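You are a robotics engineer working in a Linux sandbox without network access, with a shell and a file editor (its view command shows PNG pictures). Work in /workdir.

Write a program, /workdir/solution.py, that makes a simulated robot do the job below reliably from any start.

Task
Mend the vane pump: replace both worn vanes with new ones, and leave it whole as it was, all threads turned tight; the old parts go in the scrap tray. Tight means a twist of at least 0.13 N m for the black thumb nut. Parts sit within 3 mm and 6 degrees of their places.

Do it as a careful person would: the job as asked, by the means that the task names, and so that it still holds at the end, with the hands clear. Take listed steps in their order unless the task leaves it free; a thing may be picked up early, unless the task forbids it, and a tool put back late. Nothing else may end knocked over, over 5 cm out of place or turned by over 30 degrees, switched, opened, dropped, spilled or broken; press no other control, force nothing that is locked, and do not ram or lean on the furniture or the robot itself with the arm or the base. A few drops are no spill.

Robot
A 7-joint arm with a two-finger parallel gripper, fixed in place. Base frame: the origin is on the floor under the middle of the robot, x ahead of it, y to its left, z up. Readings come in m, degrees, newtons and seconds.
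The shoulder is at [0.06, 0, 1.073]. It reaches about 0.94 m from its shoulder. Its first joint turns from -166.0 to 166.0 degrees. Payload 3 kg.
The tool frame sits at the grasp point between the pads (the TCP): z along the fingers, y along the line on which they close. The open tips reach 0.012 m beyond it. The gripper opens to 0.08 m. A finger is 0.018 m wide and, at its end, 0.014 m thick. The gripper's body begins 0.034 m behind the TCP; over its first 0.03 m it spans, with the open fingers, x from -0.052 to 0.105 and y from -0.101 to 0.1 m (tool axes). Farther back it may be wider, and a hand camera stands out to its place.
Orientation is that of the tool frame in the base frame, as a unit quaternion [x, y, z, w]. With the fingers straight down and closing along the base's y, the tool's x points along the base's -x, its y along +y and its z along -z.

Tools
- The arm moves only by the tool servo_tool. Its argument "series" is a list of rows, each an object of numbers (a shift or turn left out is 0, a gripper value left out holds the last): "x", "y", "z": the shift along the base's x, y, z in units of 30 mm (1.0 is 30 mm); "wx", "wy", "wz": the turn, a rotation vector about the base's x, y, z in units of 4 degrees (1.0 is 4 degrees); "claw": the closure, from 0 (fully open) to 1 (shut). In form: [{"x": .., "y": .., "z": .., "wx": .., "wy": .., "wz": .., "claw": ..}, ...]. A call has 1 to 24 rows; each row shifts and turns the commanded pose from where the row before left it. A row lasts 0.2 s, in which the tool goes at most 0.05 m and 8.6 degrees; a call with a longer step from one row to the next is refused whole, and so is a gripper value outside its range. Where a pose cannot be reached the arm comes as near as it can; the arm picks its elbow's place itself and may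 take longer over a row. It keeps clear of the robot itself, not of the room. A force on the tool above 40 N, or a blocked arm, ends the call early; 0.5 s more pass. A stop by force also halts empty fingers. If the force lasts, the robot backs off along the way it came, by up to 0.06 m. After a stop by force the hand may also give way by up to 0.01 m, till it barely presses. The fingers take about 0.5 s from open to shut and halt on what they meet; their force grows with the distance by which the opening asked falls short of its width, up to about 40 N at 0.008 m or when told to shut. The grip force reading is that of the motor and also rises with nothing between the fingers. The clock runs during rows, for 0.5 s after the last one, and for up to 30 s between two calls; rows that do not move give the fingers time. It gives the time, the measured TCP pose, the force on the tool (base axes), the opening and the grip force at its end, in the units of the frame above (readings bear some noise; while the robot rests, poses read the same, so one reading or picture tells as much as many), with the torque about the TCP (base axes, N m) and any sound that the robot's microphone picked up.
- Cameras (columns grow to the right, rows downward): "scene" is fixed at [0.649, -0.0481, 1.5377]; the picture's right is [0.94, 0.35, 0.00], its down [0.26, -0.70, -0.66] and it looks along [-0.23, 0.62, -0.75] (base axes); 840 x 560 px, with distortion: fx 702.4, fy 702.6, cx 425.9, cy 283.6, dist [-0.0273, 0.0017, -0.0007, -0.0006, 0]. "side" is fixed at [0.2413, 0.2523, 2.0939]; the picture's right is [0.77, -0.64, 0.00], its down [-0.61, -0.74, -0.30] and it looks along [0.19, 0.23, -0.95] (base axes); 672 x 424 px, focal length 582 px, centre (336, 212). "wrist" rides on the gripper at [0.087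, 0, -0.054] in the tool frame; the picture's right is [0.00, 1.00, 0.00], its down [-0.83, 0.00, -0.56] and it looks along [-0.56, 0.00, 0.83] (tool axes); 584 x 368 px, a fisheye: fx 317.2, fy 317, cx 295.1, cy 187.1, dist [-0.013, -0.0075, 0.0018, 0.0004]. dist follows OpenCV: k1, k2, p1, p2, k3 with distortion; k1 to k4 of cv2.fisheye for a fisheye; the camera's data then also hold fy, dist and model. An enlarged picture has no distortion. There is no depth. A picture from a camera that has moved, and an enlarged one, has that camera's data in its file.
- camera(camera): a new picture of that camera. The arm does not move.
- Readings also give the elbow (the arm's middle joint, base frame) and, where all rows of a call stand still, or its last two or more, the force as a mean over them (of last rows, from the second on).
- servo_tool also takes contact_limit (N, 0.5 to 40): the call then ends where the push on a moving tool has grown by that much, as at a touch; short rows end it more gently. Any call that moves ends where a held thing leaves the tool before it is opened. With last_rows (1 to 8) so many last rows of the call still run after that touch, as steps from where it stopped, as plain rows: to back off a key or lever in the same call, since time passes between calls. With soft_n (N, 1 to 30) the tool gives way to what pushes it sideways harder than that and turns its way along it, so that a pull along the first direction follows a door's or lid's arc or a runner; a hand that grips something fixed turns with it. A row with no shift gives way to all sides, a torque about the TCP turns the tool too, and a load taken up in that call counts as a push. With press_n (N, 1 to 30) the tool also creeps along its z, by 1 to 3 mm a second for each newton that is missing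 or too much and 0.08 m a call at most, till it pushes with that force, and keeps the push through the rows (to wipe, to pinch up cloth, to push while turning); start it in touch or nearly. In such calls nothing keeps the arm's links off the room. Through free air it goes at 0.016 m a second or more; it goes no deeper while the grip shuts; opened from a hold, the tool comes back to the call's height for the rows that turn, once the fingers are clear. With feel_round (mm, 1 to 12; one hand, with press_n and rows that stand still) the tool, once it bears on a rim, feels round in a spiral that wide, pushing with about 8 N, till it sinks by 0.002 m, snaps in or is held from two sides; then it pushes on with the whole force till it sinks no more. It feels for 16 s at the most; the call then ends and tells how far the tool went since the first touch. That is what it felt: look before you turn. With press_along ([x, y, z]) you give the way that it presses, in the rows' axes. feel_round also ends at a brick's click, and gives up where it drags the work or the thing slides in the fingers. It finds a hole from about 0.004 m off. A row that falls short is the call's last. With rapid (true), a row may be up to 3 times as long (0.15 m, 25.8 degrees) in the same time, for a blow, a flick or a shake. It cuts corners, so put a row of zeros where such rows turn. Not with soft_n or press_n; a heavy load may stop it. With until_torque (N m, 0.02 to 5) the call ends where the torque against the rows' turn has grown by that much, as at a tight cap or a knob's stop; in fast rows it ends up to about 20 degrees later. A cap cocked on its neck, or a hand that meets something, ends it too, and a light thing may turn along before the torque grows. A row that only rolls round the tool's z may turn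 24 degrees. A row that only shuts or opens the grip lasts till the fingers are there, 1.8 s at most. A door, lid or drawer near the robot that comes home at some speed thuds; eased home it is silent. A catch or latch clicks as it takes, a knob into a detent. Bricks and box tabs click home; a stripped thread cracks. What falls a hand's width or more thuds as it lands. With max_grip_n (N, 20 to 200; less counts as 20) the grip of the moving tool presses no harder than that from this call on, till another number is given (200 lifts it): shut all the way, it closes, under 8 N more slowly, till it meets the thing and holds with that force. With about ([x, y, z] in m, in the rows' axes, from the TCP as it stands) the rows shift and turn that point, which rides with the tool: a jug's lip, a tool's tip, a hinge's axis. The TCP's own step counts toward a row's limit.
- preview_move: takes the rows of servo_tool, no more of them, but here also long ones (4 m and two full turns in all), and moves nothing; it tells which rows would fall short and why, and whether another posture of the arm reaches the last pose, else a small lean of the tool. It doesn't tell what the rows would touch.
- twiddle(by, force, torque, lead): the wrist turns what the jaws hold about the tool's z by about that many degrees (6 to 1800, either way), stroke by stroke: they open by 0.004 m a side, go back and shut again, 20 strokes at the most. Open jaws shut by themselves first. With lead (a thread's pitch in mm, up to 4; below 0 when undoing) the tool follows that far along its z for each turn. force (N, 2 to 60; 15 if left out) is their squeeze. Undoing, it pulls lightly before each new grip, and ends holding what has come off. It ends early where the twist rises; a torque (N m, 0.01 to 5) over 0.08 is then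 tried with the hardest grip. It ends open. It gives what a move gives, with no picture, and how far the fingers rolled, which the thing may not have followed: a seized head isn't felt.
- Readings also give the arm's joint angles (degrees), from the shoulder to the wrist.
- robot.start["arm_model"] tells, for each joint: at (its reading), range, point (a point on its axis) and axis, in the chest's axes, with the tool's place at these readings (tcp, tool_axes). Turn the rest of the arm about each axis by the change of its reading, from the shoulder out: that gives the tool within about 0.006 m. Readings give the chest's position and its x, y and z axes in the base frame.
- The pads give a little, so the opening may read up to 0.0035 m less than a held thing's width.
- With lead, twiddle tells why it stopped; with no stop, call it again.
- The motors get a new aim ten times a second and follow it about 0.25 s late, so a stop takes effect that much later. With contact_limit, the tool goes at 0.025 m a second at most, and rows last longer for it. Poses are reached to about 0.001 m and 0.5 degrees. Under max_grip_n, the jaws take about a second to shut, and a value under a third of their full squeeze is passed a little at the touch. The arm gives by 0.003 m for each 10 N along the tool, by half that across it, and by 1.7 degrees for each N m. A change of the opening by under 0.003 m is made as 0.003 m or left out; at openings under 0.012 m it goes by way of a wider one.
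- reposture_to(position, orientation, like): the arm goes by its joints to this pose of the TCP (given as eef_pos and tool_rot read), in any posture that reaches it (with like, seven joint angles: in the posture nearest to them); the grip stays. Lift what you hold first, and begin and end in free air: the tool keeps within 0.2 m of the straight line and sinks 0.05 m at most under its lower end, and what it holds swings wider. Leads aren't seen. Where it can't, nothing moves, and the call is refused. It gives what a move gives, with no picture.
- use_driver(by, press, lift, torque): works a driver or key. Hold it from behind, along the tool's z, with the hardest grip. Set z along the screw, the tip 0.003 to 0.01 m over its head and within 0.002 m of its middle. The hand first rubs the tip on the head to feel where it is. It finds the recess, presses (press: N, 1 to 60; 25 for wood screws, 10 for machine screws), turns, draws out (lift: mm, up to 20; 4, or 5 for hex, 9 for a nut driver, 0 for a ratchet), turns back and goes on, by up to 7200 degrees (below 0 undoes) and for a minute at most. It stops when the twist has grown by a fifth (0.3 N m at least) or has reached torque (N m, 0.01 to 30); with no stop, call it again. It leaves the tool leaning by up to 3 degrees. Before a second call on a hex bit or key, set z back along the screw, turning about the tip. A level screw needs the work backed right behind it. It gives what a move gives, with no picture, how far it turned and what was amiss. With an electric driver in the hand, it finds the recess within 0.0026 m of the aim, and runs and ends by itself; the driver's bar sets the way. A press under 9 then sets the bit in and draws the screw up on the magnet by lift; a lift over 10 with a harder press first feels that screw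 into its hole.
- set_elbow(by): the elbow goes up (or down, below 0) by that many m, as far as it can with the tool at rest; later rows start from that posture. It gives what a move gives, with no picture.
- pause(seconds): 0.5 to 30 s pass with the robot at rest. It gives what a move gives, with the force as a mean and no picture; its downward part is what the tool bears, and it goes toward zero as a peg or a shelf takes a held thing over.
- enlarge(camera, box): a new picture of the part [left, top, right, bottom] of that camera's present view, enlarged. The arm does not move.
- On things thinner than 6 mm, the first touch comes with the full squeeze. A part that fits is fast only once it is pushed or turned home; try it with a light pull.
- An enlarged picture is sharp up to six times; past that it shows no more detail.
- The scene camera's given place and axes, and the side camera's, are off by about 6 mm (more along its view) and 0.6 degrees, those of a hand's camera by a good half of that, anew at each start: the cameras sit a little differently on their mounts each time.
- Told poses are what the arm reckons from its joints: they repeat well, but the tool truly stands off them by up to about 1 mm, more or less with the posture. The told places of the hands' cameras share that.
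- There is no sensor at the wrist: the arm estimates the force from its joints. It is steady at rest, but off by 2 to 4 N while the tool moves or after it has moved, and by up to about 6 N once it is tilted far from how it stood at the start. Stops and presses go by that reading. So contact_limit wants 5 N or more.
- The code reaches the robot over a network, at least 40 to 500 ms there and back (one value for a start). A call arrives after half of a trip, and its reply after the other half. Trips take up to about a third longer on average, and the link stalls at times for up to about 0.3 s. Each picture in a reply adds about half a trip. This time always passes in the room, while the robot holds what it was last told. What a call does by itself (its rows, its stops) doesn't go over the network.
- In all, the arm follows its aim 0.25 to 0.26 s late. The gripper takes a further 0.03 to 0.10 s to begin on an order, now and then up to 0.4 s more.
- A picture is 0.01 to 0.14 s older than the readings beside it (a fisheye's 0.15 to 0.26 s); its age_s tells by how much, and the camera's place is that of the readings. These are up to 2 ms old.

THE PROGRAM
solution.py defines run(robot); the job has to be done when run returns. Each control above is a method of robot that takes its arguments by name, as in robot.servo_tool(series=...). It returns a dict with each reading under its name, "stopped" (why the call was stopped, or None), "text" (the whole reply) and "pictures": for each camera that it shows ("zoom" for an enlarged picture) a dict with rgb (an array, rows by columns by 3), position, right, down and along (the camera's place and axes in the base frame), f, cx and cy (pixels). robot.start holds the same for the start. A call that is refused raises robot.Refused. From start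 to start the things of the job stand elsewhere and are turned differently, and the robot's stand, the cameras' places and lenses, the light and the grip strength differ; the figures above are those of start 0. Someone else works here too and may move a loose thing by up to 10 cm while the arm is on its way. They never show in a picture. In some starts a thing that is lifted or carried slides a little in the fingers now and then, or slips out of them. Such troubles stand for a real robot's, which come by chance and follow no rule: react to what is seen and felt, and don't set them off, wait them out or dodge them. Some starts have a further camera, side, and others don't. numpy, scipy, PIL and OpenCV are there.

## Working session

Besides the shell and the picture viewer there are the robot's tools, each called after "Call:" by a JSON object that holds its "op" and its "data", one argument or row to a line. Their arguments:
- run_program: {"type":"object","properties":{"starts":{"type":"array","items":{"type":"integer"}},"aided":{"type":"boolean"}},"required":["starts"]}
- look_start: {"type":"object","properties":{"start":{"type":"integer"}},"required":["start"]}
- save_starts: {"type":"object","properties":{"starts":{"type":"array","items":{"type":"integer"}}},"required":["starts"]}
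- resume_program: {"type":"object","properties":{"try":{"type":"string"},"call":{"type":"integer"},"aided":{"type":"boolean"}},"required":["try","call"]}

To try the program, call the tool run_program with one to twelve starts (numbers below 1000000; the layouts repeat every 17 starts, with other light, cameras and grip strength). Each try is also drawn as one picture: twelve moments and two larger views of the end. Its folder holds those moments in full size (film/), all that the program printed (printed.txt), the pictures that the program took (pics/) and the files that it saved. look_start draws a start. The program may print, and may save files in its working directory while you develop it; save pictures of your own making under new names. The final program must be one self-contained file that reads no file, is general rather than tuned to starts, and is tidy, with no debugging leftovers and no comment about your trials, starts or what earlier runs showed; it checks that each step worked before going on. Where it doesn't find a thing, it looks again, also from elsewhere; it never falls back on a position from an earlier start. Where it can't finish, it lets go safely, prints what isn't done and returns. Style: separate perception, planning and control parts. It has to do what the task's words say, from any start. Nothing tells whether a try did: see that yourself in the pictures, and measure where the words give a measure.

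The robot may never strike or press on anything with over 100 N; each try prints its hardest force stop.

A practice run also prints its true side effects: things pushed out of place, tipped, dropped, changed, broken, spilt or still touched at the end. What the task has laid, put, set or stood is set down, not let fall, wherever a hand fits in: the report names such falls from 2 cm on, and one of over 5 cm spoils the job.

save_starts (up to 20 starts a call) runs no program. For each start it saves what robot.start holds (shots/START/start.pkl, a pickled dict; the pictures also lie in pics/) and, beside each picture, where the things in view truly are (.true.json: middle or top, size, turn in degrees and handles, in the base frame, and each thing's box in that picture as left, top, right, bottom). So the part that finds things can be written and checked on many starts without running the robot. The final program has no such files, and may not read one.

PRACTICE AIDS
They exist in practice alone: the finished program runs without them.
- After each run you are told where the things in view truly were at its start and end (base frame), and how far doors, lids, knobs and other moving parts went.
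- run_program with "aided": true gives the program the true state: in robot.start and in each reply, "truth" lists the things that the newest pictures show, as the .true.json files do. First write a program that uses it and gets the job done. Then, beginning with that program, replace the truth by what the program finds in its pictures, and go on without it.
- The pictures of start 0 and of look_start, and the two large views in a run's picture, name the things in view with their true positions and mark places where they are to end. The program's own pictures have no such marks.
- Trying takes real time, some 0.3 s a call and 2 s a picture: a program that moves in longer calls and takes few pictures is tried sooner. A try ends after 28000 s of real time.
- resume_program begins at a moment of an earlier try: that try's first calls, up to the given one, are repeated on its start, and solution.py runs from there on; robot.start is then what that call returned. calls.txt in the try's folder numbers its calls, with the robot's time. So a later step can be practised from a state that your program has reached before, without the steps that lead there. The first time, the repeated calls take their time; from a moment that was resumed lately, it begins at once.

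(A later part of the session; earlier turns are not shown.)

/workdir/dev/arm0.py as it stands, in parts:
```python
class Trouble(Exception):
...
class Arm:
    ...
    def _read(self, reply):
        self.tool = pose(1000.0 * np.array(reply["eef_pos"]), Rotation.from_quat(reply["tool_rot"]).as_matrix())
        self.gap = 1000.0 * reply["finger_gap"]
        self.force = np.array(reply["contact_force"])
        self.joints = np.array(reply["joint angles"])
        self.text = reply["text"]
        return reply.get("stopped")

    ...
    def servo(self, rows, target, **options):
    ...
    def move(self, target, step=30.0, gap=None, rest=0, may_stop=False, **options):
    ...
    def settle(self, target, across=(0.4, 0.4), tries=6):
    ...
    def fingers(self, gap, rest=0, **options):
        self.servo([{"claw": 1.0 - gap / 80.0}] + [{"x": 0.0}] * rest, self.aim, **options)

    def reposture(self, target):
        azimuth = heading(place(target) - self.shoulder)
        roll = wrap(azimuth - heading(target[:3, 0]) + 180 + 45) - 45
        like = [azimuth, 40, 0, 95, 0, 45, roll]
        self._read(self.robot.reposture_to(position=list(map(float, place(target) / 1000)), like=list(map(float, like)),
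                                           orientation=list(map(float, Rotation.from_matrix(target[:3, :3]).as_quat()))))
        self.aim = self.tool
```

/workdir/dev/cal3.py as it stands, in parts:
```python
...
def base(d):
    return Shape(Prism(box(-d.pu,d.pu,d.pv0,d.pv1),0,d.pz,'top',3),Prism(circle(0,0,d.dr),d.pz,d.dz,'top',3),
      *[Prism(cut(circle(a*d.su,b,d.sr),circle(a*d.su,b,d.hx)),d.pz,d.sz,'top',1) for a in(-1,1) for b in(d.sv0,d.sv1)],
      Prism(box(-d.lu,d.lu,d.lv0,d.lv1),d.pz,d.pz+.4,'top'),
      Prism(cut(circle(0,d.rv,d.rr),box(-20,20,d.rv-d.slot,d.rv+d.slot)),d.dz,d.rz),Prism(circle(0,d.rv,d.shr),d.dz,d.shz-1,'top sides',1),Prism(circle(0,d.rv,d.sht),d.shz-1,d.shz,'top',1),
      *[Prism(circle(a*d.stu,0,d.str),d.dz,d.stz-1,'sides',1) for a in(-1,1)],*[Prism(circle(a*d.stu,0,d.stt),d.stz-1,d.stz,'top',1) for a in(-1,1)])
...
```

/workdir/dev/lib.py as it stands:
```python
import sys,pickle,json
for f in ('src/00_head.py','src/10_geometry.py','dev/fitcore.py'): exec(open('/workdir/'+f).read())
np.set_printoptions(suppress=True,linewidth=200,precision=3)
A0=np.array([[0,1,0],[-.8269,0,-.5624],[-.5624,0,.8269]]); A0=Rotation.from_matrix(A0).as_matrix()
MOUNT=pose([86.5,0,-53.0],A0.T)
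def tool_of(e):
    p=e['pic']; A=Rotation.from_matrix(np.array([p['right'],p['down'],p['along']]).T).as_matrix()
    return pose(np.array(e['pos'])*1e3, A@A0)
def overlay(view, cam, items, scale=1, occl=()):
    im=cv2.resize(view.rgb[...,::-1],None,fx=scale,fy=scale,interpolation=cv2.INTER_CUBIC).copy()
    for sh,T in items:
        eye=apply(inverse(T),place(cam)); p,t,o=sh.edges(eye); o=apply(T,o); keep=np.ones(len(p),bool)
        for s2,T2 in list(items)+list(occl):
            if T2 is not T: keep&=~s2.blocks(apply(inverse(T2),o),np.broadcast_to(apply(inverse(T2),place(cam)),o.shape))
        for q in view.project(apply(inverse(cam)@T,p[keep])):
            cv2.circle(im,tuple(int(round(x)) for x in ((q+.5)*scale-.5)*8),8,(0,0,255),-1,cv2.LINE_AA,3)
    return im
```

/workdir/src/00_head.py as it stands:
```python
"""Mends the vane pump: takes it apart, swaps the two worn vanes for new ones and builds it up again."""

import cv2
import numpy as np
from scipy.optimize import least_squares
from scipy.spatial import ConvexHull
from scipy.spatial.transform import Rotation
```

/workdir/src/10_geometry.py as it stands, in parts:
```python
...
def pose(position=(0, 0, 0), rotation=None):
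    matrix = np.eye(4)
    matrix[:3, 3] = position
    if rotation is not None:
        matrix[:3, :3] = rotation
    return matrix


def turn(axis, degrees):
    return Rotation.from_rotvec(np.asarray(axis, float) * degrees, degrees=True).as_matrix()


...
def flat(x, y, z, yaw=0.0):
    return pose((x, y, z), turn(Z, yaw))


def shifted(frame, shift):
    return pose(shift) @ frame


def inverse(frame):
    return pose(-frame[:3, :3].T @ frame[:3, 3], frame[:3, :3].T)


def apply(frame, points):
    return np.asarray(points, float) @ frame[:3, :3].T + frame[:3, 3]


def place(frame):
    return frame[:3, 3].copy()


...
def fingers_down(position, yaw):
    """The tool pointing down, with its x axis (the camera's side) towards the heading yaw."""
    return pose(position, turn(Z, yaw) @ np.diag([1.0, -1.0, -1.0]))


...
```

```bash
cd /workdir; f() { sed -e 's/stops so far: 1, the hardest at 4. N//' -e 's/the force on the tool changed by as much as was asked.*/TOUCH/' -e 's/array//g' | grep -v "^eef_pos\|^tool_rot\|^chest\|^elbow\|^joint ang\|^contact_force\|^mean force\|^ft_torque\|picture\|^finger\|^grasp\|^strokes\| err \|^$" | cut -c1-250; }; echo == 0; sed -n 168,176p runs/009_start0/printed.txt | f; echo == 9;  awk '/squeeze \[/{p=1} p' runs/009_start9/printed.txt | f | head -75
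```

```text
== 0
   TRUTH [('worn vane', ([-254.8,   52.1,   98. ]), 0.0, 0)] tool [-243.73   51.82  109.8 ]
  #121 servo_ t=291.9 p=[334.1, 761.0, 850.0] h=-86.1 F=[-0.5, 0.6, 0.4] T=[0.05, -0.04, 0.15] gap=3.4 g=24.4 q=[70, 76, 0, 26, 0, 76, -23]  out of reach, approached as far as the arm can: row 6 (row 6: the arm is stretched; short by 0.002 m and 4.0 
  #122 servo_ t=293.2 p=[332.1, 761.1, 834.5] h=-96.8 F=[-0.2, 1.3, -0.3] T=[-0.12, 0.0, 0.33] gap=3.4 g=25.1 q=[70, 77, -1, 26, 1, 74, -13]  out of reach, approached as far as the arm can: row 2 (row 2: the arm is stretched; short by 0.006 m and 3.0
  #123 servo_ t=296.8 p=[331.2, 758.8, 796.9] h=-96.6 F=[0.4, 1.4, 0.1] T=[-0.11, 0.09, 0.19] gap=3.4 g=25.0 q=[70, 83, 0, 23, 0, 73, -12] {'contact_limit': 6} out of reach, approached as far as the arm can: row 14 (row 14: the arm is stretched; shor
   touch [-252.36   45.74   56.9 ] None
  #124 servo_ t=298.1 p=[331.2, 758.9, 797.3] h=-96.6 F=[0.4, 1.8, 0.1] T=[-0.11, 0.07, 0.11] gap=14.5 g=0.0 q=[70, 83, 0, 23, 0, 73, -12]  
  #125 servo_ t=299.4 p=[331.3, 758.8, 849.5] h=-96.8 F=[-0.3, 1.1, -0.4] T=[-0.09, 0.11, 0.15] gap=14.5 g=0.0 q=[70, 70, 0, 37, 0, 71, -12]  
   TRUTH [('worn vane', ([-287.3,   50.7,    6. ]), 185.0, 90)] tool [-252.29   45.81  109.5 ]
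== 9
   squeeze [  0.42 -14.69  45.1 ] 41.4
  #252 servo_ t=441.6 p=[399.5, 394.0, 786.2] h=-135.0 F=[0.2, 1.3, 1.9] T=[0.04, 0.16, -0.11] gap=53.6 g=0.0 q=[28, 28, 18, 131, -21, 23, 19]  
  #253 servo_ t=442.9 p=[393.1, 393.3, 826.9] h=-134.8 F=[1.4, -2.0, 1.1] T=[0.22, 0.08, 0.02] gap=53.6 g=0.1 q=[27, 21, 21, 133, -18, 28, 17]  
   TRUTH [('new vane', ([ 12.7, -12.1,  31. ]), 0.0, 0), ('new vane', ([-28.3,  -9.3,  25. ]), -97.0, 90)] tool [ -0.14 -18.93  86.9 ]
  #255 repost t=446.2 p=[406.9, 406.3, 869.6] h=-45.0 F=[-0.1, 0.0, -1.1] T=[0.02, 0.02, -0.12] gap=53.6 g=0.2 q=[13, 19, 34, 130, -19, 35, -72]  
  #256 servo_ t=448.3 p=[505.0, 236.6, 849.8] h=-44.9 F=[0.2, 0.5, 0.3] T=[0.07, -0.09, -0.17] gap=79.6 g=0.1 q=[-3, 17, 29, 136, -18, 29, -94]  
   TRUTH [('stator ring', ([190.2, -49.6,  15. ]), 0.0, 0)] tool [189.79 -50.61 109.8 ]
  #258 servo_ t=451.1 p=[505.0, 237.3, 762.9] h=-44.9 F=[1.5, -0.8, 3.3] T=[0.14, 0.09, 0.03] gap=79.6 g=0.1 q=[5, 30, 18, 133, -28, 19, -86]  
  #259 servo_ t=451.9 p=[505.2, 237.0, 763.0] h=-45.0 F=[1.2, -0.7, 1.9] T=[0.02, -0.01, 0.0] gap=79.6 g=0.0 q=[4, 30, 19, 132, -27, 20, -87]  
  #260 servo_ t=455.5 p=[505.1, 237.1, 763.0] h=-44.9 F=[1.2, -0.6, 1.9] T=[0.03, 0.0, -0.02] gap=0.0 g=16.3 q=[4, 30, 19, 132, -27, 20, -87] {'max_grip_n': 30} 
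  #261 servo_ t=456.8 p=[505.0, 236.9, 849.6] h=-45.0 F=[2.0, -2.5, 0.1] T=[0.47, 0.23, -0.09] gap=0.0 g=16.3 q=[-3, 17, 29, 136, -17, 29, -95]  
  #262 servo_ t=458.9 p=[405.8, 407.3, 850.3] h=-45.0 F=[3.2, -0.9, 0.8] T=[0.31, 0.32, -0.14] gap=0.0 g=16.4 q=[16, 22, 32, 129, -21, 32, -70]  
   TRUTH [('stator ring', ([258.1, -97.7,  15. ]), -2.0, 0)] tool [ -1.06  -0.05 110.3 ]
  #264 servo_ t=460.3 p=[406.3, 406.5, 834.9] h=-45.0 F=[1.4, 0.8, 1.4] T=[-0.1, 0.09, 0.06] gap=0.0 g=16.2 q=[17, 24, 30, 129, -23, 31, -69]  
  #265 servo_ t=463.1 p=[406.4, 406.8, 810.4] h=-45.0 F=[0.9, 0.8, 2.6] T=[-0.03, 0.05, 0.03] gap=0.0 g=16.7 q=[19, 27, 28, 128, -26, 28, -66] {'contact_limit': 10} stopped in row 10: TOUCH
   touch [-0.28  0.02 70.4 ] STOP
   TRUTH [('stator ring', ([258.1, -97.7,  15. ]), -2.0, 0)] tool [-0.28  0.02 70.4 ]
  #267 servo_ t=464.6 p=[406.3, 406.8, 810.3] h=-45.0 F=[0.7, 1.1, 2.4] T=[-0.06, -0.01, 0.05] gap=80.0 g=0.1 q=[19, 27, 28, 128, -26, 28, -66]  
  #268 servo_ t=465.7 p=[406.4, 406.5, 850.0] h=-45.0 F=[0.6, 0.3, 0.3] T=[0.22, 0.22, 0.0] gap=80.0 g=0.0 q=[15, 22, 32, 129, -21, 32, -70]  
  #269 servo_ t=468.4 p=[431.5, 148.6, 850.1] h=-45.0 F=[0.4, 1.5, 0.2] T=[-0.06, 0.07, -0.03] gap=80.0 g=0.1 q=[-11, 3, 31, 156, -4, 21, -109]  
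   TRUTH [('end cover', ([ 199.4, -164.9,    9. ]), 0.0, 0)] tool [ 200.04 -164.81  110.1 ]
  #271 servo_ t=471.4 p=[431.0, 148.4, 753.4] h=-44.9 F=[-0.8, -1.5, 2.3] T=[0.2, 0.01, -0.11] gap=80.0 g=0.1 q=[3, 23, 10, 151, -34, 7, -87]  
  #272 servo_ t=473.3 p=[431.0, 148.3, 753.2] h=-44.9 F=[-0.4, -1.2, 2.8] T=[0.1, 0.04, -0.09] gap=58.7 g=28.3 q=[3, 23, 10, 151, -34, 7, -87] {'max_grip_n': 30} 
  #273 servo_ t=474.9 p=[431.3, 148.6, 850.8] h=-44.9 F=[0.3, 0.0, -2.5] T=[-0.14, -0.08, 0.04] gap=58.7 g=28.6 q=[-13, 2, 34, 156, -5, 21, -109]  
  #274 servo_ t=477.4 p=[407.0, 407.1, 848.9] h=-44.9 F=[0.3, -1.1, 0.5] T=[0.07, -0.12, -0.01] gap=58.7 g=28.4 q=[13, 23, 34, 129, -24, 33, -68]  
   TRUTH [('end cover', ([  0. ,   0.6, 105. ]), 0.0, 0)] tool [ -0.07   0.65 108.9 ]
  #276 servo_ t=479.0 p=[407.1, 406.1, 825.7] h=-44.9 F=[0.5, 1.3, 0.9] T=[-0.17, -0.06, 0.13] gap=58.7 g=28.3 q=[15, 26, 31, 129, -27, 31, -66]  
  #277 servo_ t=481.6 p=[406.9, 406.2, 807.2] h=-44.9 F=[-0.7, 0.5, 2.0] T=[0.08, -0.03, -0.19] gap=58.7 g=28.8 q=[17, 28, 29, 128, -29, 29, -64] {'contact_limit': 10} stopped in row 9: TOUCH
   touch [ 0.49 -0.05 67.2 ] STOP
   TRUTH [('end cover', ([ 0.7, -0.1, 63. ]), 0.0, 0)] tool [ 0.49 -0.05 67.2 ]
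  #279 servo_ t=483.0 p=[406.9, 406.2, 807.1] h=-44.9 F=[0.2, 0.6, 1.2] T=[0.1, -0.05, -0.21] gap=79.8 g=0.1 q=[17, 28, 29, 128, -29, 29, -64]  
  #280 servo_ t=484.1 p=[407.0, 405.7, 849.8] h=-44.9 F=[1.8, -2.3, -0.6] T=[0.42, 0.29, 0.03] gap=79.8 g=0.1 q=[13, 23, 34, 129, -24, 33, -68]  
  #281 servo_ t=486.0 p=[339.9, 240.9, 849.6] h=-44.9 F=[0.6, 0.4, 0.6] T=[0.17, 0.05, -0.07] gap=79.8 g=0.0 q=[-1, -1, 43, 161, 3, 19, -97]  
   TRUTH [('oil baffle', ([  70. , -165.6,    7. ]), 0.0, 0)] tool [  70.   -164.31  109.6 ]
  #283 servo_ t=489.0 p=[339.3, 240.8, 755.0] h=-44.9 F=[1.1, 1.5, 1.9] T=[-0.11, 0.15, -0.07] gap=79.8 g=0.0 q=[18, 21, 12, 154, -46, 6, -59]  
  #284 servo_ t=491.5 p=[339.6, 240.7, 755.1] h=-44.9 F=[1.1, 1.2, 1.6] T=[-0.1, 0.1, -0.09] gap=45.2 g=28.1 q=[18, 21, 12, 154, -46, 6, -59] {'max_grip_n': 30} 
  #285 servo_ t=493.1 p=[338.8, 240.2, 849.9] h=-44.9 F=[0.2, 1.2, -1.5] T=[-0.08, 0.02, -0.03] gap=45.2 g=28.1 q=[-6, -2, 48, 161, 4, 19, -97]  
  #286 servo_ t=495.0 p=[405.9, 406.1, 850.3] h=-44.9 F=[0.1, 0.6, -0.9] T=[0.02, -0.11, -0.09] gap=45.2 g=28.8 q=[8, 24, 39, 129, -28, 34, -65]  
   TRUTH [('oil baffle', ([ -0. ,  -0.8, 103. ]), 0.0, 0)] tool [ -0.14  -0.83 110.3 ]
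  #288 servo_ t=496.6 p=[406.5, 406.6, 827.0] h=-44.9 F=[0.5, 0.5, 0.4] T=[-0.07, -0.07, 0.08] gap=45.2 g=28.3 q=[10, 27, 36, 128, -32, 32, -63]  
  #289 servo_ t=497.5 p=[406.4, 406.5, 827.1] h=-44.9 F=[0.4, 0.5, 0.4] T=[-0.05, -0.09, 0.09] gap=45.2 g=27.8 q=[10, 27, 37, 128, -32, 32, -63]  
  #290 servo_ t=499.4 p=[406.2, 406.5, 816.7] h=-45.0 F=[0.2, -1.6, 3.1] T=[0.22, 0.09, 0.05] gap=45.2 g=28.2 q=[11, 29, 35, 128, -33, 31, -62] {'contact_limit': 10} stopped in row 6: TOUCH
   touch [-0.21 -0.34 76.7 ] STOP
   TRUTH [('oil baffle', ([-0.7, -0.1, 69. ]), 0.0, 0)] tool [-0.21 -0.34 76.7 ]
  #292 servo_ t=500.8 p=[406.4, 406.2, 816.7] h=-45.0 F=[-0.2, -1.8, 2.5] T=[0.22, 0.05, 0.06] gap=80.0 g=0.1 q=[11, 29, 35, 128, -33, 31, -62]  
  #293 servo_ t=501.9 p=[406.3, 405.9, 850.1] h=-45.0 F=[-0.4, 1.4, -0.5] T=[-0.03, 0.08, -0.1] gap=80.0 g=0.0 q=[8, 24, 39, 129, -28, 34, -65]  
  #294 servo_ t=503.8 p=[280.0, 307.0, 850.2] h=-45.2 F=[1.9, 0.7, 1.1] T=[0.13, 0.05, -0.08] gap=39.9 g=0.1 q=[-4, 0, 58, 160, 1, 19, -81]  
   TRUTH [('black thumb nut', ([ -89.8, -159.9,   12. ]), 86.0, 0), ('black thumb nut', ([ -19.8, -160.6,   12. ]), 78.0, 0)] tool [ -19.09 -159.93  110.2 ]
  #296 servo_ t=506.6 p=[279.6, 306.9, 766.4] h=-45.3 F=[2.0, 0.4, 2.4] T=[0.07, 0.11, -0.14] gap=39.9 g=0.1 q=[18, 21, 24, 153, -51, 11, -42]  
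  #297 servo_ t=507.5 p=[279.3, 307.7, 766.3] h=-45.2 F=[1.4, -0.4, 2.1] T=[0.12, 0.14, -0.14] gap=39.9 g=0.0 q=[18, 21, 24, 153, -51, 11, -42]  
  #298 servo_ t=509.6 p=[279.1, 307.7, 766.5] h=-44.8 F=[1.7, 0.9, 1.4] T=[-0.04, 0.13, -0.14] gap=20.8 g=25.4 q=[18, 21, 24, 153, -51, 11, -42] {'max_grip_n': 25} 
  #299 servo_ t=511.3 p=[279.1, 307.1, 860.0] h=-44.7 F=[0.3, 0.7, -0.7] T=[0.04, -0.08, -0.02] gap=20.8 g=25.3 q=[-6, -5, 64, 160, 12, 22, -89]  
  #300 servo_ t=513.2 p=[435.8, 377.5, 859.8] h=-44.7 F=[-1.4, -1.0, -0.7] T=[0.21, -0.14, -0.08] gap=20.8 g=25.3 q=[-1, 25, 45, 129, -30, 36, -68]  
  #301 servo_ t=514.5 p=[435.1, 378.0, 839.3] h=-44.7 F=[-0.2, 0.1, 0.7] T=[0.02, -0.21, 0.0] gap=20.8 g=26.2 q=[0, 27, 42, 129, -33, 34, -66]  
  #302 servo_ t=515.4 p=[435.2, 377.9, 839.3] h=-45.3 F=[-0.2, -0.5, 1.3] T=[0.05, -0.17, 0.02] gap=20.8 g=24.7 q=[0, 27, 42, 129, -33, 34, -66]  
  #303 servo_ t=516.2 p=[435.6, 376.8, 839.2] h=-45.2 F=[0.3, 0.2, 0.6] T=[-0.03, -0.09, 0.07] gap=20.8 g=25.3 q=[0, 27, 42, 129, -33, 34, -66]  
  #304 servo_ t=517.1 p=[435.8, 377.2, 838.7] h=-44.7 F=[0.8, -0.3, 0.5] T=[0.08, 0.07, 0.09] gap=20.8 g=24.9 q=[0, 27, 42, 129, -34, 34, -66]  
  #305 servo_ t=518.0 p=[435.5, 377.1, 838.7] h=-45.1 F=[1.0, -0.5, 2.6] T=[0.05, 0.06, 0.05] gap=20.8 g=25.3 q=[0, 27, 42, 129, -33, 34, -66]  
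   TRUTH [('black thumb nut', ([ -89.8, -159.9,   12. ]), 86.0, 0), ('black thumb nut', ([41. , -0.8, 84. ]), 76.0, 0)] tool [41.3  -0.41 98.7 ]
  #307 servo_ t=520.5 p=[435.8, 377.9, 830.7] h=-45.1 F=[0.9, 0.3, 2.5] T=[0.06, -0.02, 0.0] gap=20.8 g=25.4 q=[1, 29, 41, 128, -34, 34, -65] {'contact_limit': 6} stopped in row 7: TOUCH
   touch [40.94  0.37 90.7 ] STOP
  #308 twiddl t=582.8 p=[436.9, 377.0, 829.4] h=83.8 F=[2.1, -0.4, 0.6] T=[0.15, 0.27, -0.04] gap=33.0 g=0.0 q=[85, 28, -38, 128, 31, 34, 119] {'by': 1800, 'lead': 1, 'force': 20, 'torque': 0.25} fingers rolled: 1130.0 strokes: 7
   twiddle [42.36  0.51 89.4 ] t: 582.8
  #309 twiddl t=642.9 p=[437.3, 376.8, 830.7] h=82.9 F=[1.6, -1.8, 1.5] T=[0.31, 0.18, 0.1] gap=33.0 g=0.1 q=[87, 28, -40, 128, 34, 35, 118] {'by': 1800, 'lead': 1, 'force': 20, 'torque': 0.25} fingers rolled: 900.0 strokes: 6
   twiddle [42.78  0.65 90.7 ] t: 642.9
  #310 twiddl t=702.4 p=[436.5, 377.0, 830.2] h=82.7 F=[0.8, -0.5, 2.0] T=[0.03, 0.09, 0.03] gap=32.9 g=0.2 q=[86, 28, -39, 128, 33, 35, 118] {'by': 1800, 'lead': 1, 'force': 20, 'torque': 0.25} fingers rolled: 900.0 strokes: 6
   twiddle [42.07  0.23 90.2 ] t: 702.4
  #311 servo_ t=703.8 p=[436.5, 377.0, 830.2] h=82.7 F=[0.7, -0.4, 2.0] T=[0.03, 0.1, 0.0] gap=35.9 g=0.1 q=[86, 28, -39, 128, 33, 35, 118]  
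  #312 servo_ t=704.9 p=[436.5, 377.1, 869.9] h=82.7 F=[1.5, 0.8, -0.4] T=[-0.04, 0.13, -0.03] gap=35.9 g=0.1 q=[96, 26, -51, 128, 33, 40, 118]  
  #313 repost t=710.6 p=[435.8, 377.2, 890.2] h=-44.8 F=[-0.5, -1.3, 1.6] T=[0.16, 0.0, -0.12] gap=35.9 g=0.1 q=[38, 13, 7, 131, -2, 35, -88]  
   TRUTH [('black thumb nut', ([ -89.8, -159.9,   12. ]), 86.0, 0), ('black thumb nut', ([41.7, -0.1, 73. ]), 23.0, 0)] tool [ 41.44  -0.12 150.2 ]
  #315 servo_ t=713.4 p=[230.6, 356.9, 850.0] h=-45.4 F=[0.0, -0.1, 0.9] T=[0.01, 0.02, -0.08] gap=39.9 g=0.0 q=[47, 2, 16, 157, -1, 21, -69]  
   TRUTH [('black thumb nut', ([ -89.8, -159.9,   12. ]), 86.0, 0), ('black thumb nut', ([41.7, -0.1, 73. ]), 23.0, 0)] tool [ -89.31 -159.58  110.  ]
  #317 servo_ t=716.2 p=[230.0, 357.2, 766.1] h=-45.3 F=[1.0, 0.9, 0.6] T=[0.1, 0.16, -0.03] gap=39.9 g=0.1 q=[53, 19, 6, 153, -17, 7, -57]  
  #318 servo_ t=718.1 p=[230.3, 357.2, 766.2] h=-45.3 F=[0.9, 1.0, 0.7] T=[0.08, 0.18, -0.03] gap=21.2 g=22.2 q=[53, 19, 6, 153, -17, 7, -57] {'max_grip_n': 25} 
```

```bash
cd /workdir; f() { sed -e 's/stops so far: 1, the hardest at 4. N//' -e 's/the force on the tool changed by as much as was asked.*/TOUCH/' -e 's/array//g' -e 's/ q=\[[^]]*\]//' | grep -v "^eef_pos\|^tool_rot\|^chest\|^elbow\|^joint ang\|^contact_force\|^mean force\|^ft_torque\|picture\|^finger\|^grasp\|^strokes\| err \|^$" | cut -c1-330; }; for s in 5 2; do echo == $s;  awk '/squeeze \[/{p=1} p' runs/009_start$s/printed.txt | f | grep "touch\|TOUCH\|twidd\|stroke\|TRUTH" | grep -v "^   TRUTH \[\]"; done
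```

```text
== 5
   TRUTH [('new vane', ([ 12.3, -12.1,  31. ]), 0.0, 0), ('new vane', ([-12.4, -11.4,  31. ]), 0.0, 0)] tool [  0.44 -16.25  99.1 ]
   TRUTH [('stator ring', ([189.1, -50.3,  15. ]), 0.0, 0)] tool [191.22 -49.62 110.5 ]
   TRUTH [('stator ring', ([ -1.8,   0.6, 103. ]), 0.0, 0)] tool [ -0.97   1.01 110.6 ]
  #268 servo_ t=490.0 p=[336.0, 477.3, 830.4] h=-45.0 F=[0.8, 0.3, -3.2] T=[0.11, 0.07, -0.16] gap=59.2 g=32.0 {'contact_limit': 10}  stopped in row 4: TOUCH
   touch [ 0.09  0.09 90.4 ] STOP
   TRUTH [('stator ring', ([-0.4,  0.6, 83. ]), 0.0, 0)] tool [ 0.09  0.09 90.4 ]
   TRUTH [('end cover', ([ 199.7, -165.6,    9. ]), 0.0, 0)] tool [ 200.06 -165.23  109.3 ]
   TRUTH [('end cover', ([ -1.1,  -0.1, 105. ]), 0.0, 0)] tool [ -0.13   0.16 110.4 ]
  #288 servo_ t=518.3 p=[336.0, 477.1, 800.3] h=-44.8 F=[1.0, -2.2, 1.6] T=[0.19, 0.16, 0.02] gap=58.3 g=32.4 {'contact_limit': 10}  stopped in row 11: TOUCH
   touch [ 0.23 -0.05 60.3 ] STOP
   TRUTH [('end cover', ([-0.4,  0.6, 55. ]), 0.0, 0)] tool [ 0.23 -0.05 60.3 ]
   TRUTH [('oil baffle', ([  69.6, -164.2,    7. ]), 0.0, 0)] tool [  70.51 -165.23  110.1 ]
   TRUTH [('oil baffle', ([ -1.1,  -0.1, 102. ]), 0.0, 0)] tool [  0.09   0.23 109.7 ]
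  #302 servo_ t=538.6 p=[336.1, 477.4, 808.9] h=-44.8 F=[0.6, -0.6, -0.9] T=[0.2, 0.07, -0.05] gap=45.0 g=31.9 {'contact_limit': 10}  stopped in row 8: TOUCH
   touch [ 0.09  0.23 68.9 ] STOP
   TRUTH [('oil baffle', ([-0.4,  0.6, 61. ]), 0.0, 0)] tool [ 0.09  0.23 68.9 ]
   TRUTH [('black thumb nut', ([ -90.2, -159.9,   12. ]), 86.0, 0), ('black thumb nut', ([ -20.2, -159.2,   12. ]), 84.0, 0)] tool [ -20.56 -160.57  110.2 ]
   TRUTH [('black thumb nut', ([ -90.2, -159.9,   12. ]), 86.0, 0), ('black thumb nut', ([41.3, -0.1, 84. ]), 84.0, 0)] tool [42.16 -0.12 98.6 ]
  #319 servo_ t=563.2 p=[365.8, 447.6, 829.2] h=-44.8 F=[-0.4, -0.8, 1.4] T=[0.32, -0.01, 0.03] gap=21.0 g=24.7 {'contact_limit': 6}  stopped in row 7: TOUCH
   touch [42.16  0.16 89.2 ] STOP
  #320 twiddl t=625.1 p=[365.2, 447.7, 826.5] h=94.5 F=[0.1, 0.2, 0.4] T=[0.09, 0.04, -0.13] gap=34.0 g=0.0 {'by': 1800, 'lead': 1, 'force': 20, 'torque': 0.25}  fingers rolled: 1120.0 strokes: 7
   twiddle [41.66 -0.2  86.5 ] t: 625.1
  #321 twiddl t=702.9 p=[366.0, 446.9, 823.2] h=133.5 F=[1.0, -1.0, 0.0] T=[0.2, 0.05, -0.03] gap=34.0 g=0.0 {'by': 1800, 'lead': 1, 'force': 20, 'torque': 0.25}  fingers rolled: 1088.0 strokes: 8
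   twiddle [42.8 -0.2 83.2] t: 702.9
  #322 twiddl t=772.1 p=[365.7, 447.4, 822.7] h=90.8 F=[0.4, -0.4, -0.7] T=[0.15, -0.02, -0.1] gap=33.3 g=0.1 {'by': 1800, 'lead': 1, 'force': 20, 'torque': 0.25}  fingers rolled: 761.0 strokes: 7
   twiddle [42.23 -0.05 82.7 ] t: 772.1
   TRUTH [('black thumb nut', ([ -90.2, -159.9,   12. ]), 86.0, 0), ('black thumb nut', ([41.3, -0.1, 68. ]), 69.0, 0)] tool [ 42.44   0.16 150.2 ]
   TRUTH [('black thumb nut', ([ -90.2, -159.9,   12. ]), 86.0, 0), ('black thumb nut', ([41.3, -0.1, 68. ]), 69.0, 0)] tool [ -91.13 -160.43  110.1 ]
   TRUTH [('black thumb nut', ([-42.1,  -0.1,  84. ]), 86.0, 0), ('black thumb nut', ([41.3, -0.1, 68. ]), 69.0, 0)] tool [-41.92  -0.2   99.  ]
  #342 servo_ t=803.7 p=[306.2, 507.2, 829.0] h=-45.0 F=[-0.1, 0.4, 0.1] T=[0.08, -0.07, 0.09] gap=21.0 g=24.8 {'contact_limit': 6}  stopped in row 7: TOUCH
   touch [-42.13   0.16  89.  ] STOP
   stroke [-42.06   0.09  88.7 ] None
   stroke [-41.77   0.37  88.  ] None
   stroke [-42.13  -0.41  87.  ] stopped in row 3: the torque grew by the amount asked; the commanded pose is now the measured one
  #349 twiddl t=859.5 p=[305.8, 506.7, 824.8] h=-124.5 F=[0.9, -2.2, -0.5] T=[0.32, 0.18, -0.08] gap=34.0 g=0.3 {'by': 720, 'lead': 1, 'force': 20, 'torque': 0.25}  fingers rolled: 720.0 strokes: 5
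   twiddle [-42.06  -0.48  84.8 ] t: 859.5
   TRUTH [('black thumb nut', ([-42.1,  -0.1,  71. ]), 20.0, 0), ('black thumb nut', ([41.3, -0.1, 68. ]), 69.0, 0)] tool [-41.49  -0.05 150.2 ]
== 2
   TRUTH [('new vane', ([ 12.9, -11.5,  31. ]), 0.0, 0), ('new vane', ([326.2,  69.8,  19. ]), 0.0, 0)] tool [ -0.15 -16.27  99.9 ]
   TRUTH [('stator ring', ([189. , -50.4,  15. ]), 0.0, 0)] tool [189.  -50.  109.9]
   TRUTH [('stator ring', ([ -1.2,  -0.2, 102. ]), 0.0, 0)] tool [  0.13  -0.57 109.6 ]
  #307 servo_ t=575.6 p=[548.2, 477.1, 816.4] h=-45.0 F=[0.3, -0.2, -0.6] T=[-0.02, -0.13, 0.0] gap=59.2 g=27.3 {'contact_limit': 10} stopped in row 9: TOUCH
   touch [ 0.28 -0.01 76.4 ] STOP
   TRUTH [('stator ring', ([-1.2, -0.2, 69. ]), 0.0, 0)] tool [ 0.28 -0.01 76.4 ]
   TRUTH [('end cover', ([ 199.6, -165.7,    9. ]), 0.0, 0)] tool [ 199.75 -166.11  109.8 ]
   TRUTH [('end cover', ([ -1.2,  -0.2, 106. ]), 0.0, 0)] tool [ -0.15  -0.57 110.6 ]
  #326 servo_ t=605.3 p=[548.2, 477.1, 805.0] h=-45.0 F=[0.1, -1.0, -0.3] T=[0.07, -0.12, 0.0] gap=58.8 g=26.8 {'contact_limit': 10}  stopped in row 11: TOUCH
   touch [ 0.28 -0.01 65.  ] STOP
   TRUTH [('end cover', ([ 0.2, -0.2, 63. ]), 0.0, 3)] tool [ 0.28 -0.01 65.  ]
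   TRUTH [('oil baffle', ([  70.2, -165. ,    7. ]), 0.0, 0)] tool [  70.28 -165.19  110.2 ]
   TRUTH [('oil baffle', ([  0.9,  -0.9, 102. ]), 0.0, 0)] tool [  0.13  -0.01 109.6 ]
  #339 servo_ t=627.0 p=[548.3, 477.7, 808.5] h=-45.0 F=[-1.1, -0.1, 1.0] T=[-0.07, -0.16, 0.01] gap=45.1 g=26.7 {'contact_limit': 10}  stopped in row 8: TOUCH
   touch [-0.08  0.49 68.5 ] STOP
   TRUTH [('oil baffle', ([ 0.9,  0.5, 61. ]), 0.0, 0)] tool [-0.08  0.49 68.5 ]
   TRUTH [('black thumb nut', ([ -88.9, -160. ,   12. ]), 88.0, 0), ('black thumb nut', ([ -19.6, -160. ,   12. ]), 87.0, 0)] tool [ -20.37 -160.8   110.8 ]
   TRUTH [('black thumb nut', ([ -88.9, -160. ,   12. ]), 88.0, 0), ('black thumb nut', ([44. , -0.2, 85. ]), 87.0, 0)] tool [42.7   0.28 99.  ]
  #358 servo_ t=654.3 p=[578.0, 447.9, 832.7] h=-45.0 F=[-1.0, -1.1, 0.0] T=[0.22, -0.15, -0.06] gap=21.1 g=22.3 {'contact_limit': 6}  stopped in row 6: TOUCH
   touch [41.99  0.42 92.7 ] STOP
  #359 twiddl t=714.8 p=[577.1, 448.2, 828.7] h=94.6 F=[-2.6, 1.0, -0.8] T=[-0.09, -0.49, -0.07] gap=33.3 g=0.1 {'by': 1800, 'lead': 1, 'force': 20, 'torque': 0.25}  fingers rolled: 1120.0 strokes: 7
   twiddle [41.15 -0.01 88.7 ] t: 714.8
  #360 twiddl t=783.0 p=[577.2, 447.9, 824.3] h=93.8 F=[-1.5, 0.7, -0.3] T=[-0.04, -0.36, -0.09] gap=34.0 g=0.0 {'by': 1800, 'lead': 1, 'force': 20, 'torque': 0.25}  fingers rolled: 1080.0 strokes: 7
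   twiddle [41.43 -0.15 84.3 ] t: 783.0
  #361 twiddl t=844.1 p=[577.2, 448.4, 823.9] h=127.9 F=[-0.8, -0.1, -0.9] T=[-0.06, -0.17, -0.08] gap=33.7 g=0.0 {'by': 1800, 'lead': 1, 'force': 20, 'torque': 0.25}  fingers rolled: 681.0 strokes: 6 stopped: the twist at the wrist rose to the torque asked for
   twiddle [41.08  0.21 83.9 ] t: 844.1
   TRUTH [('black thumb nut', ([ -88.9, -160. ,   12. ]), 88.0, 0), ('black thumb nut', ([41.9,  0.5, 68. ]), 218.0, 0)] tool [ 42.35   0.06 150.  ]
   TRUTH [('black thumb nut', ([ -88.9, -160. ,   12. ]), 88.0, 0), ('black thumb nut', ([41.9,  0.5, 68. ]), 218.0, 0)] tool [ -89.95 -159.11  110.3 ]
   TRUTH [('black thumb nut', ([-40.8,  -0.2,  83. ]), 88.0, 0), ('black thumb nut', ([41.9,  0.5, 68. ]), 218.0, 0)] tool [-41.37   0.06  98.8 ]
  #378 servo_ t=874.0 p=[518.4, 507.1, 833.4] h=-45.0 F=[0.2, 0.8, 0.0] T=[0.05, -0.02, -0.04] gap=21.1 g=22.3 {'contact_limit': 6}  stopped in row 6: TOUCH
   touch [-42.01   0.13  93.4 ] STOP
   stroke [-42.22   0.06  93.3 ] None
   stroke [-42.79  -0.08  93.4 ] stopped in row 3: the torque grew by the amount asked; the commanded pose is now the measured one
  #383 twiddl t=923.4 p=[517.9, 507.8, 830.4] h=-151.4 F=[-1.5, 0.2, 0.0] T=[-0.02, -0.19, -0.01] gap=33.3 g=0.1 {'by': 720, 'lead': 1, 'force': 20, 'torque': 0.25}  fingers rolled: 720.0 strokes: 5
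   twiddle [-42.86   0.28  90.4 ] t: 923.4
   TRUTH [('black thumb nut', ([-42.2,  -0.2,  72. ]), -105.0, 0), ('black thumb nut', ([41.9,  0.5, 68. ]), 218.0, 0)] tool [-42.29   0.28 150.1 ]
```

```bash
cd /workdir; cat >> dev/trace.py <<'EOF'
import sys as _sys
_run2 = run
def run(robot):
    out = _sys.stdout; _sys.stdout = open('log.txt', 'w', buffering=1)
    try: _run2(robot)
    finally:
        _sys.stdout.close(); _sys.stdout = out
        print(''.join([l[:160].rstrip() + '\n' for l in open('log.txt') if l[:1] not in ' #'][-4:]), end='')
EOF
sed -i 's/ft_t.,.finger_gap/ft_t'"'"','"'"'stops so'"'"','"'"'finger_gap/' dev/trace.py
cat > dev/e7.py <<'EOF'
import re
def run(robot):
    try: job(robot)
    except Trouble as e:
        print('ABORT', e)
        robot.pause(seconds=1); robot.tag='abort'; o=robot.camera(camera='wrist'); o=robot.camera(camera='scene'); print('  ',o.get('truth'))
def job(robot):
    a = Arm(robot); rng=np.random.default_rng(int(robot.start['eef_pos'][0]*1e4)%1000)
    u=np.array([.70711,-.70711,0]); v=np.array([.70711,.70711,0])
    c=np.array([t for t in robot.start['truth'] if t['name']=='oil baffle'][0]['centre'])*1e3
    c=u*round(c@u/25)*25+v*round(c@v/25)*25+Z*740; print(' ',c)
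    P=flat(*c,-45)
    def T(U,V,z,h=0,pitch=0): return P@fingers_down((U,V,z),h)@pose(rotation=turn(Y,pitch))
    def loc(p=None): return apply(inverse(P),place(a.tool) if p is None else p)
    def shot(name,box=(155,70,435,350),pat=None):
        robot.tag=name; o=robot.enlarge(camera='wrist',box=list(box))
        L=[(t['name'],loc(np.array(t.get('centre',t.get('top')))*1e3).round(1).tolist(),t['yaw']+45,t.get('tilt')) for t in o['truth'] if pat and re.search(pat,t['name'])]
        print('   TRUTH',L,'tool',loc()); return L
    def roll(deg,dz=0,per=24):
        n=int(np.ceil(abs(deg)/per)); return [dict(wz=deg/n/4,z=dz/n/30) for _ in range(n)]
    def up(z,**k): a.move(shifted(a.aim,Z*(z-loc()[2])),**k)
    def touch(z,limit=6,step=3,**k):
        s=a.move(shifted(a.aim,Z*(z-loc()[2])),step=step,contact_limit=limit,may_stop=True,**k); print('   touch',loc(),s and 'STOP'); return s
    def feel(w,n):
        a.servo([dict(x=0.)]*4,a.aim,press_n=n,feel_round=w); a.aim=a.tool; print('   feel',loc())
    a.move(T(0,0,260,-45)); a.reposture(T(0,0,200)); a.move(T(0,0,200))
    for h,p in ((0,0),(-90,-20),(-45,20),(60,0)):
        F=T(0,0,0,h,p); a.move(shifted(F,Z*45-F[:3,2]*100),rest=1); shot('whole',(135,0,455,320))
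    a.reposture(T(0,0,170))
    home={}; nuts=((42,130,20),(-42,190,20))
    for U,pu,pv in nuts:
        a.move(T(U,0,120),gap=32); a.move(T(U,0,82.5),step=10); a.settle(T(U,0,82.5))
        a.servo(roll(-132),T(U,0,82.5,-132)); z=82.5
        a.fingers(0,rest=2,max_grip_n=25); print('   BREAK')
        for k in range(8): a.servo(roll(3)+[dict(x=0.)],a.aim@pose(rotation=turn(Z,-3)))
        a.fingers(31); a.servo(roll(-24),T(U,0,82.5,-132))
        for k in range(9):
            rows=([dict(claw=.62)]+roll(-264,z-loc()[2]) if k else [])+[dict(claw=1.0)]+roll(264,.73)
            if a.servo(rows,T(U,0,z+.73,132),max_grip_n=25): raise Trouble('stroke')
            z+=.73
        up(110,step=4,contact_limit=10)
        a.reposture(T(U,0,130)); a.move(T(U,0,120)); home[U]=T(U,0,0)
        a.move(T(pu,pv,120)); shot('nut_in_hand',(195,140,395,340),'nut'); a.move(T(pu,pv,32)); touch(15); a.fingers(40); up(120)
    park={'baffle':(68.5,-20,-150,54),'cover':(59.5,100,-150,46),'ring':(38,190,-70,16)}
    for name,(z,U,V,dz) in park.items():
        a.move(T(0,0,110),gap=80); a.move(T(0,0,z),step=10,contact_limit=8); a.settle(T(0,0,z))
        a.fingers(0,rest=2,max_grip_n=30); home[name]=a.tool; print('   grip',loc())
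        up(110,step=4,contact_limit=12); a.move(T(U,V,110)); shot(name+'_hand',pat=name)
        a.move(T(U,V,z-dz+8)); touch(z-dz-5,step=2); a.fingers(80); up(110)
    s=1
    a.move(T(s*24.3,-11.5,95),gap=14); a.move(T(s*24.3,-11.5,43),step=10,contact_limit=8); a.settle(T(s*24.3,-11.5,43))
    a.fingers(0,rest=3,max_grip_n=25); print('   vane grip',loc()); up(80,step=4,contact_limit=12)
    for k in range(10):
        off=rng.choice([-1,1])*rng.uniform(.6,1.3); a.move(T(25.3,-11.5+off,75.5)); a.settle(T(25.3,-11.5+off,75.5),(.5,.4)); t0=robot.last['t']
        if touch(66,step=1.5,limit=5):
            if k%2: feel(2,6)
            else:
                for w in (1.5,-3,3.7,-4.4):
                    d=P[:3,:3]@[0,w,0]; n=int(abs(w)/.3); z0=loc()[2]
                    a.servo([dict(z=-1./30)]*(w==1.5)+[dict(x=d[0]/n/30,y=d[1]/n/30)]*n,a.aim); a.aim=a.tool; print('   sweep',loc())
        print('   VANE',k,'feel' if k%2 else 'sweep',round(off,2),loc(),'t',robot.last['t']-t0); touch(60,limit=8); shot('vane_try',(215,130,375,290),'worn'); up(78,step=4)
    a.move(T(25,-11.5,75)); a.settle(T(25,-11.5,75),(.5,.2))
    if touch(66,step=1.5,limit=5): feel(2,6)
    touch(38,limit=8); a.fingers(14); up(100)
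    a.move(T(0,-16,100,-90),gap=56,rest=1); a.move(T(0,-16,43,-90),step=8,contact_limit=8); a.fingers(0,rest=2,max_grip_n=20); print('   squeeze',loc(),a.gap); a.fingers(54); up(100)
    a.reposture(T(0,0,130))
    for name in ('ring','cover','baffle'):
        z,U,V,dz=park[name]
        a.move(T(U,V,110),gap=80); a.move(T(U,V,z-dz+.3),step=10); a.settle(T(U,V,z-dz+.3)); a.fingers(0,rest=2,max_grip_n=30); up(110)
        if a.gap<5: raise Trouble('missed')
        for k in range(4):
            hu,hv=rng.normal(0,.8,2)
            a.move(T(hu,hv,110)); zz=z-dz+68.5+4
            a.move(T(hu,hv,zz),step=10); t0=robot.last['t']
            for j in range(5):
                touch(z-3,limit=8)
                if loc()[2]<z+1.5: break
                feel(3,8)
                if loc()[2]<z+1.5: break
            print('   PART',name,round(hu,1),round(hv,1),j,loc(),'t',robot.last['t']-t0); shot(name+'_on',pat=name)
            if k<3: up(100,step=4,contact_limit=15)
        a.fingers(80); up(110)
    for U,pu,pv in nuts:
        a.move(T(pu,pv,110),gap=40); a.move(T(pu,pv,26.5),step=10); a.settle(T(pu,pv,26.5)); a.fingers(0,rest=2,max_grip_n=25); up(120)
        if a.gap<5: raise Trouble('missed')
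        a.move(T(U,0,120)); a.servo(roll(132),T(U,0,120,132)); a.move(T(U,0,99,132),step=10); a.settle(T(U,0,99,132)); touch(85,step=2)
        if loc()[2]>89.6: feel(2,6)
        z=loc()[2]
        for k in range(7):
            rows=([dict(claw=.62)]+roll(264,z-loc()[2])+[dict(claw=1.0)] if k else [])
            if rows: a.servo(rows,T(U,0,z,132),max_grip_n=25); a.settle(T(U,0,z,132))
            s=a.servo([dict(z=-1.2/30)]*(k<2)+roll(-264,-.73),T(U,0,z-.73,-132)); z-=.73; print('   stroke',loc(),s); shot('nut_turn',(195,140,395,340),'nut')
        done=0
        for k in range(4):
            a.servo([dict(claw=.62)]+roll(264,z-loc()[2]),T(U,0,z,132)); a.settle(T(U,0,z,132)); a.fingers(0,rest=2,max_grip_n=25); base=[]
            for j in range(26):
                a.servo(roll(-10,-.028,5),a.aim@pose(rotation=turn(Z,10))); base.append(robot.last['ft_torque'][2])
                if j>3 and base[-1]-np.median(base[:3])>(.3 if U>0 else 2.): done=1; break
            print('   TORQUE',base); z-=.73; shot('nut_turn',(195,140,395,340),'nut')
            if done or (U<0 and max(base)-min(base)>.3): break
        a.fingers(36,rest=2); a.fingers(0,rest=2,max_grip_n=25); print('   BREAK2')
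        if U>0:
            for k in range(8): a.servo(roll(3)+[dict(x=0.)],a.aim@pose(rotation=turn(Z,-3)))
            a._read(robot.twiddle(by=360,lead=1,force=20,torque=.25)); a.aim=a.tool
        else:
            a.fingers(0,rest=2,max_grip_n=200); a.fingers(36); a.move(T(U,0,82.5,60)); a.fingers(0,rest=2); base=[]
            for k in range(14): a.servo(roll(-8,0,4),a.aim@pose(rotation=turn(Z,8))); base.append(robot.last['ft_torque'][2])
            print('   HARD',base)
        a.fingers(36); up(130); a.reposture(T(U,0,150)); shot('done',pat='nut')
    for p,h in ((25,0),(35,0),(45,0),(55,0),(-45,180),(-60,180),(-75,180)):
        try: a.reposture(T(190,-70,170,h,p))
        except robot.Refused as e: print('   refused',e); continue
        a.fingers(17); a.move(T(190,-70,90,h,p),contact_limit=7,may_stop=True); touch(5,limit=6); print('   LEAN',p,loc()); robot.tag='lean'; robot.camera(camera='scene'); up(170)
    print('finished')
EOF
cat src/00_head.py src/10_geometry.py dev/arm0.py dev/e7.py dev/trace.py > solution.py; python -c "import solution"; python - <<'EOF'
exec(open('/workdir/dev/lib.py').read())
F=fingers_down((0,0,0),0)@pose(rotation=turn(Y,25)); print(F[:3,:3], apply(F,[87,0,-54]))
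EOF
```

```text
[[ 0.906  0.     0.423]
 [ 0.    -1.     0.   ]
 [ 0.423  0.    -0.906]] [56.027  0.    85.708]
```

```bash
cd /workdir; sed -i 's/((25,0),(35,0),(45,0),(55,0),(-45,180),(-60,180),(-75,180))/((-25,0),(-35,0),(-45,0),(-55,0),(45,170),(60,170),(75,170))/' dev/e7.py; cat src/00_head.py src/10_geometry.py dev/arm0.py dev/e7.py dev/trace.py > solution.py
```

```text
(no output)
```

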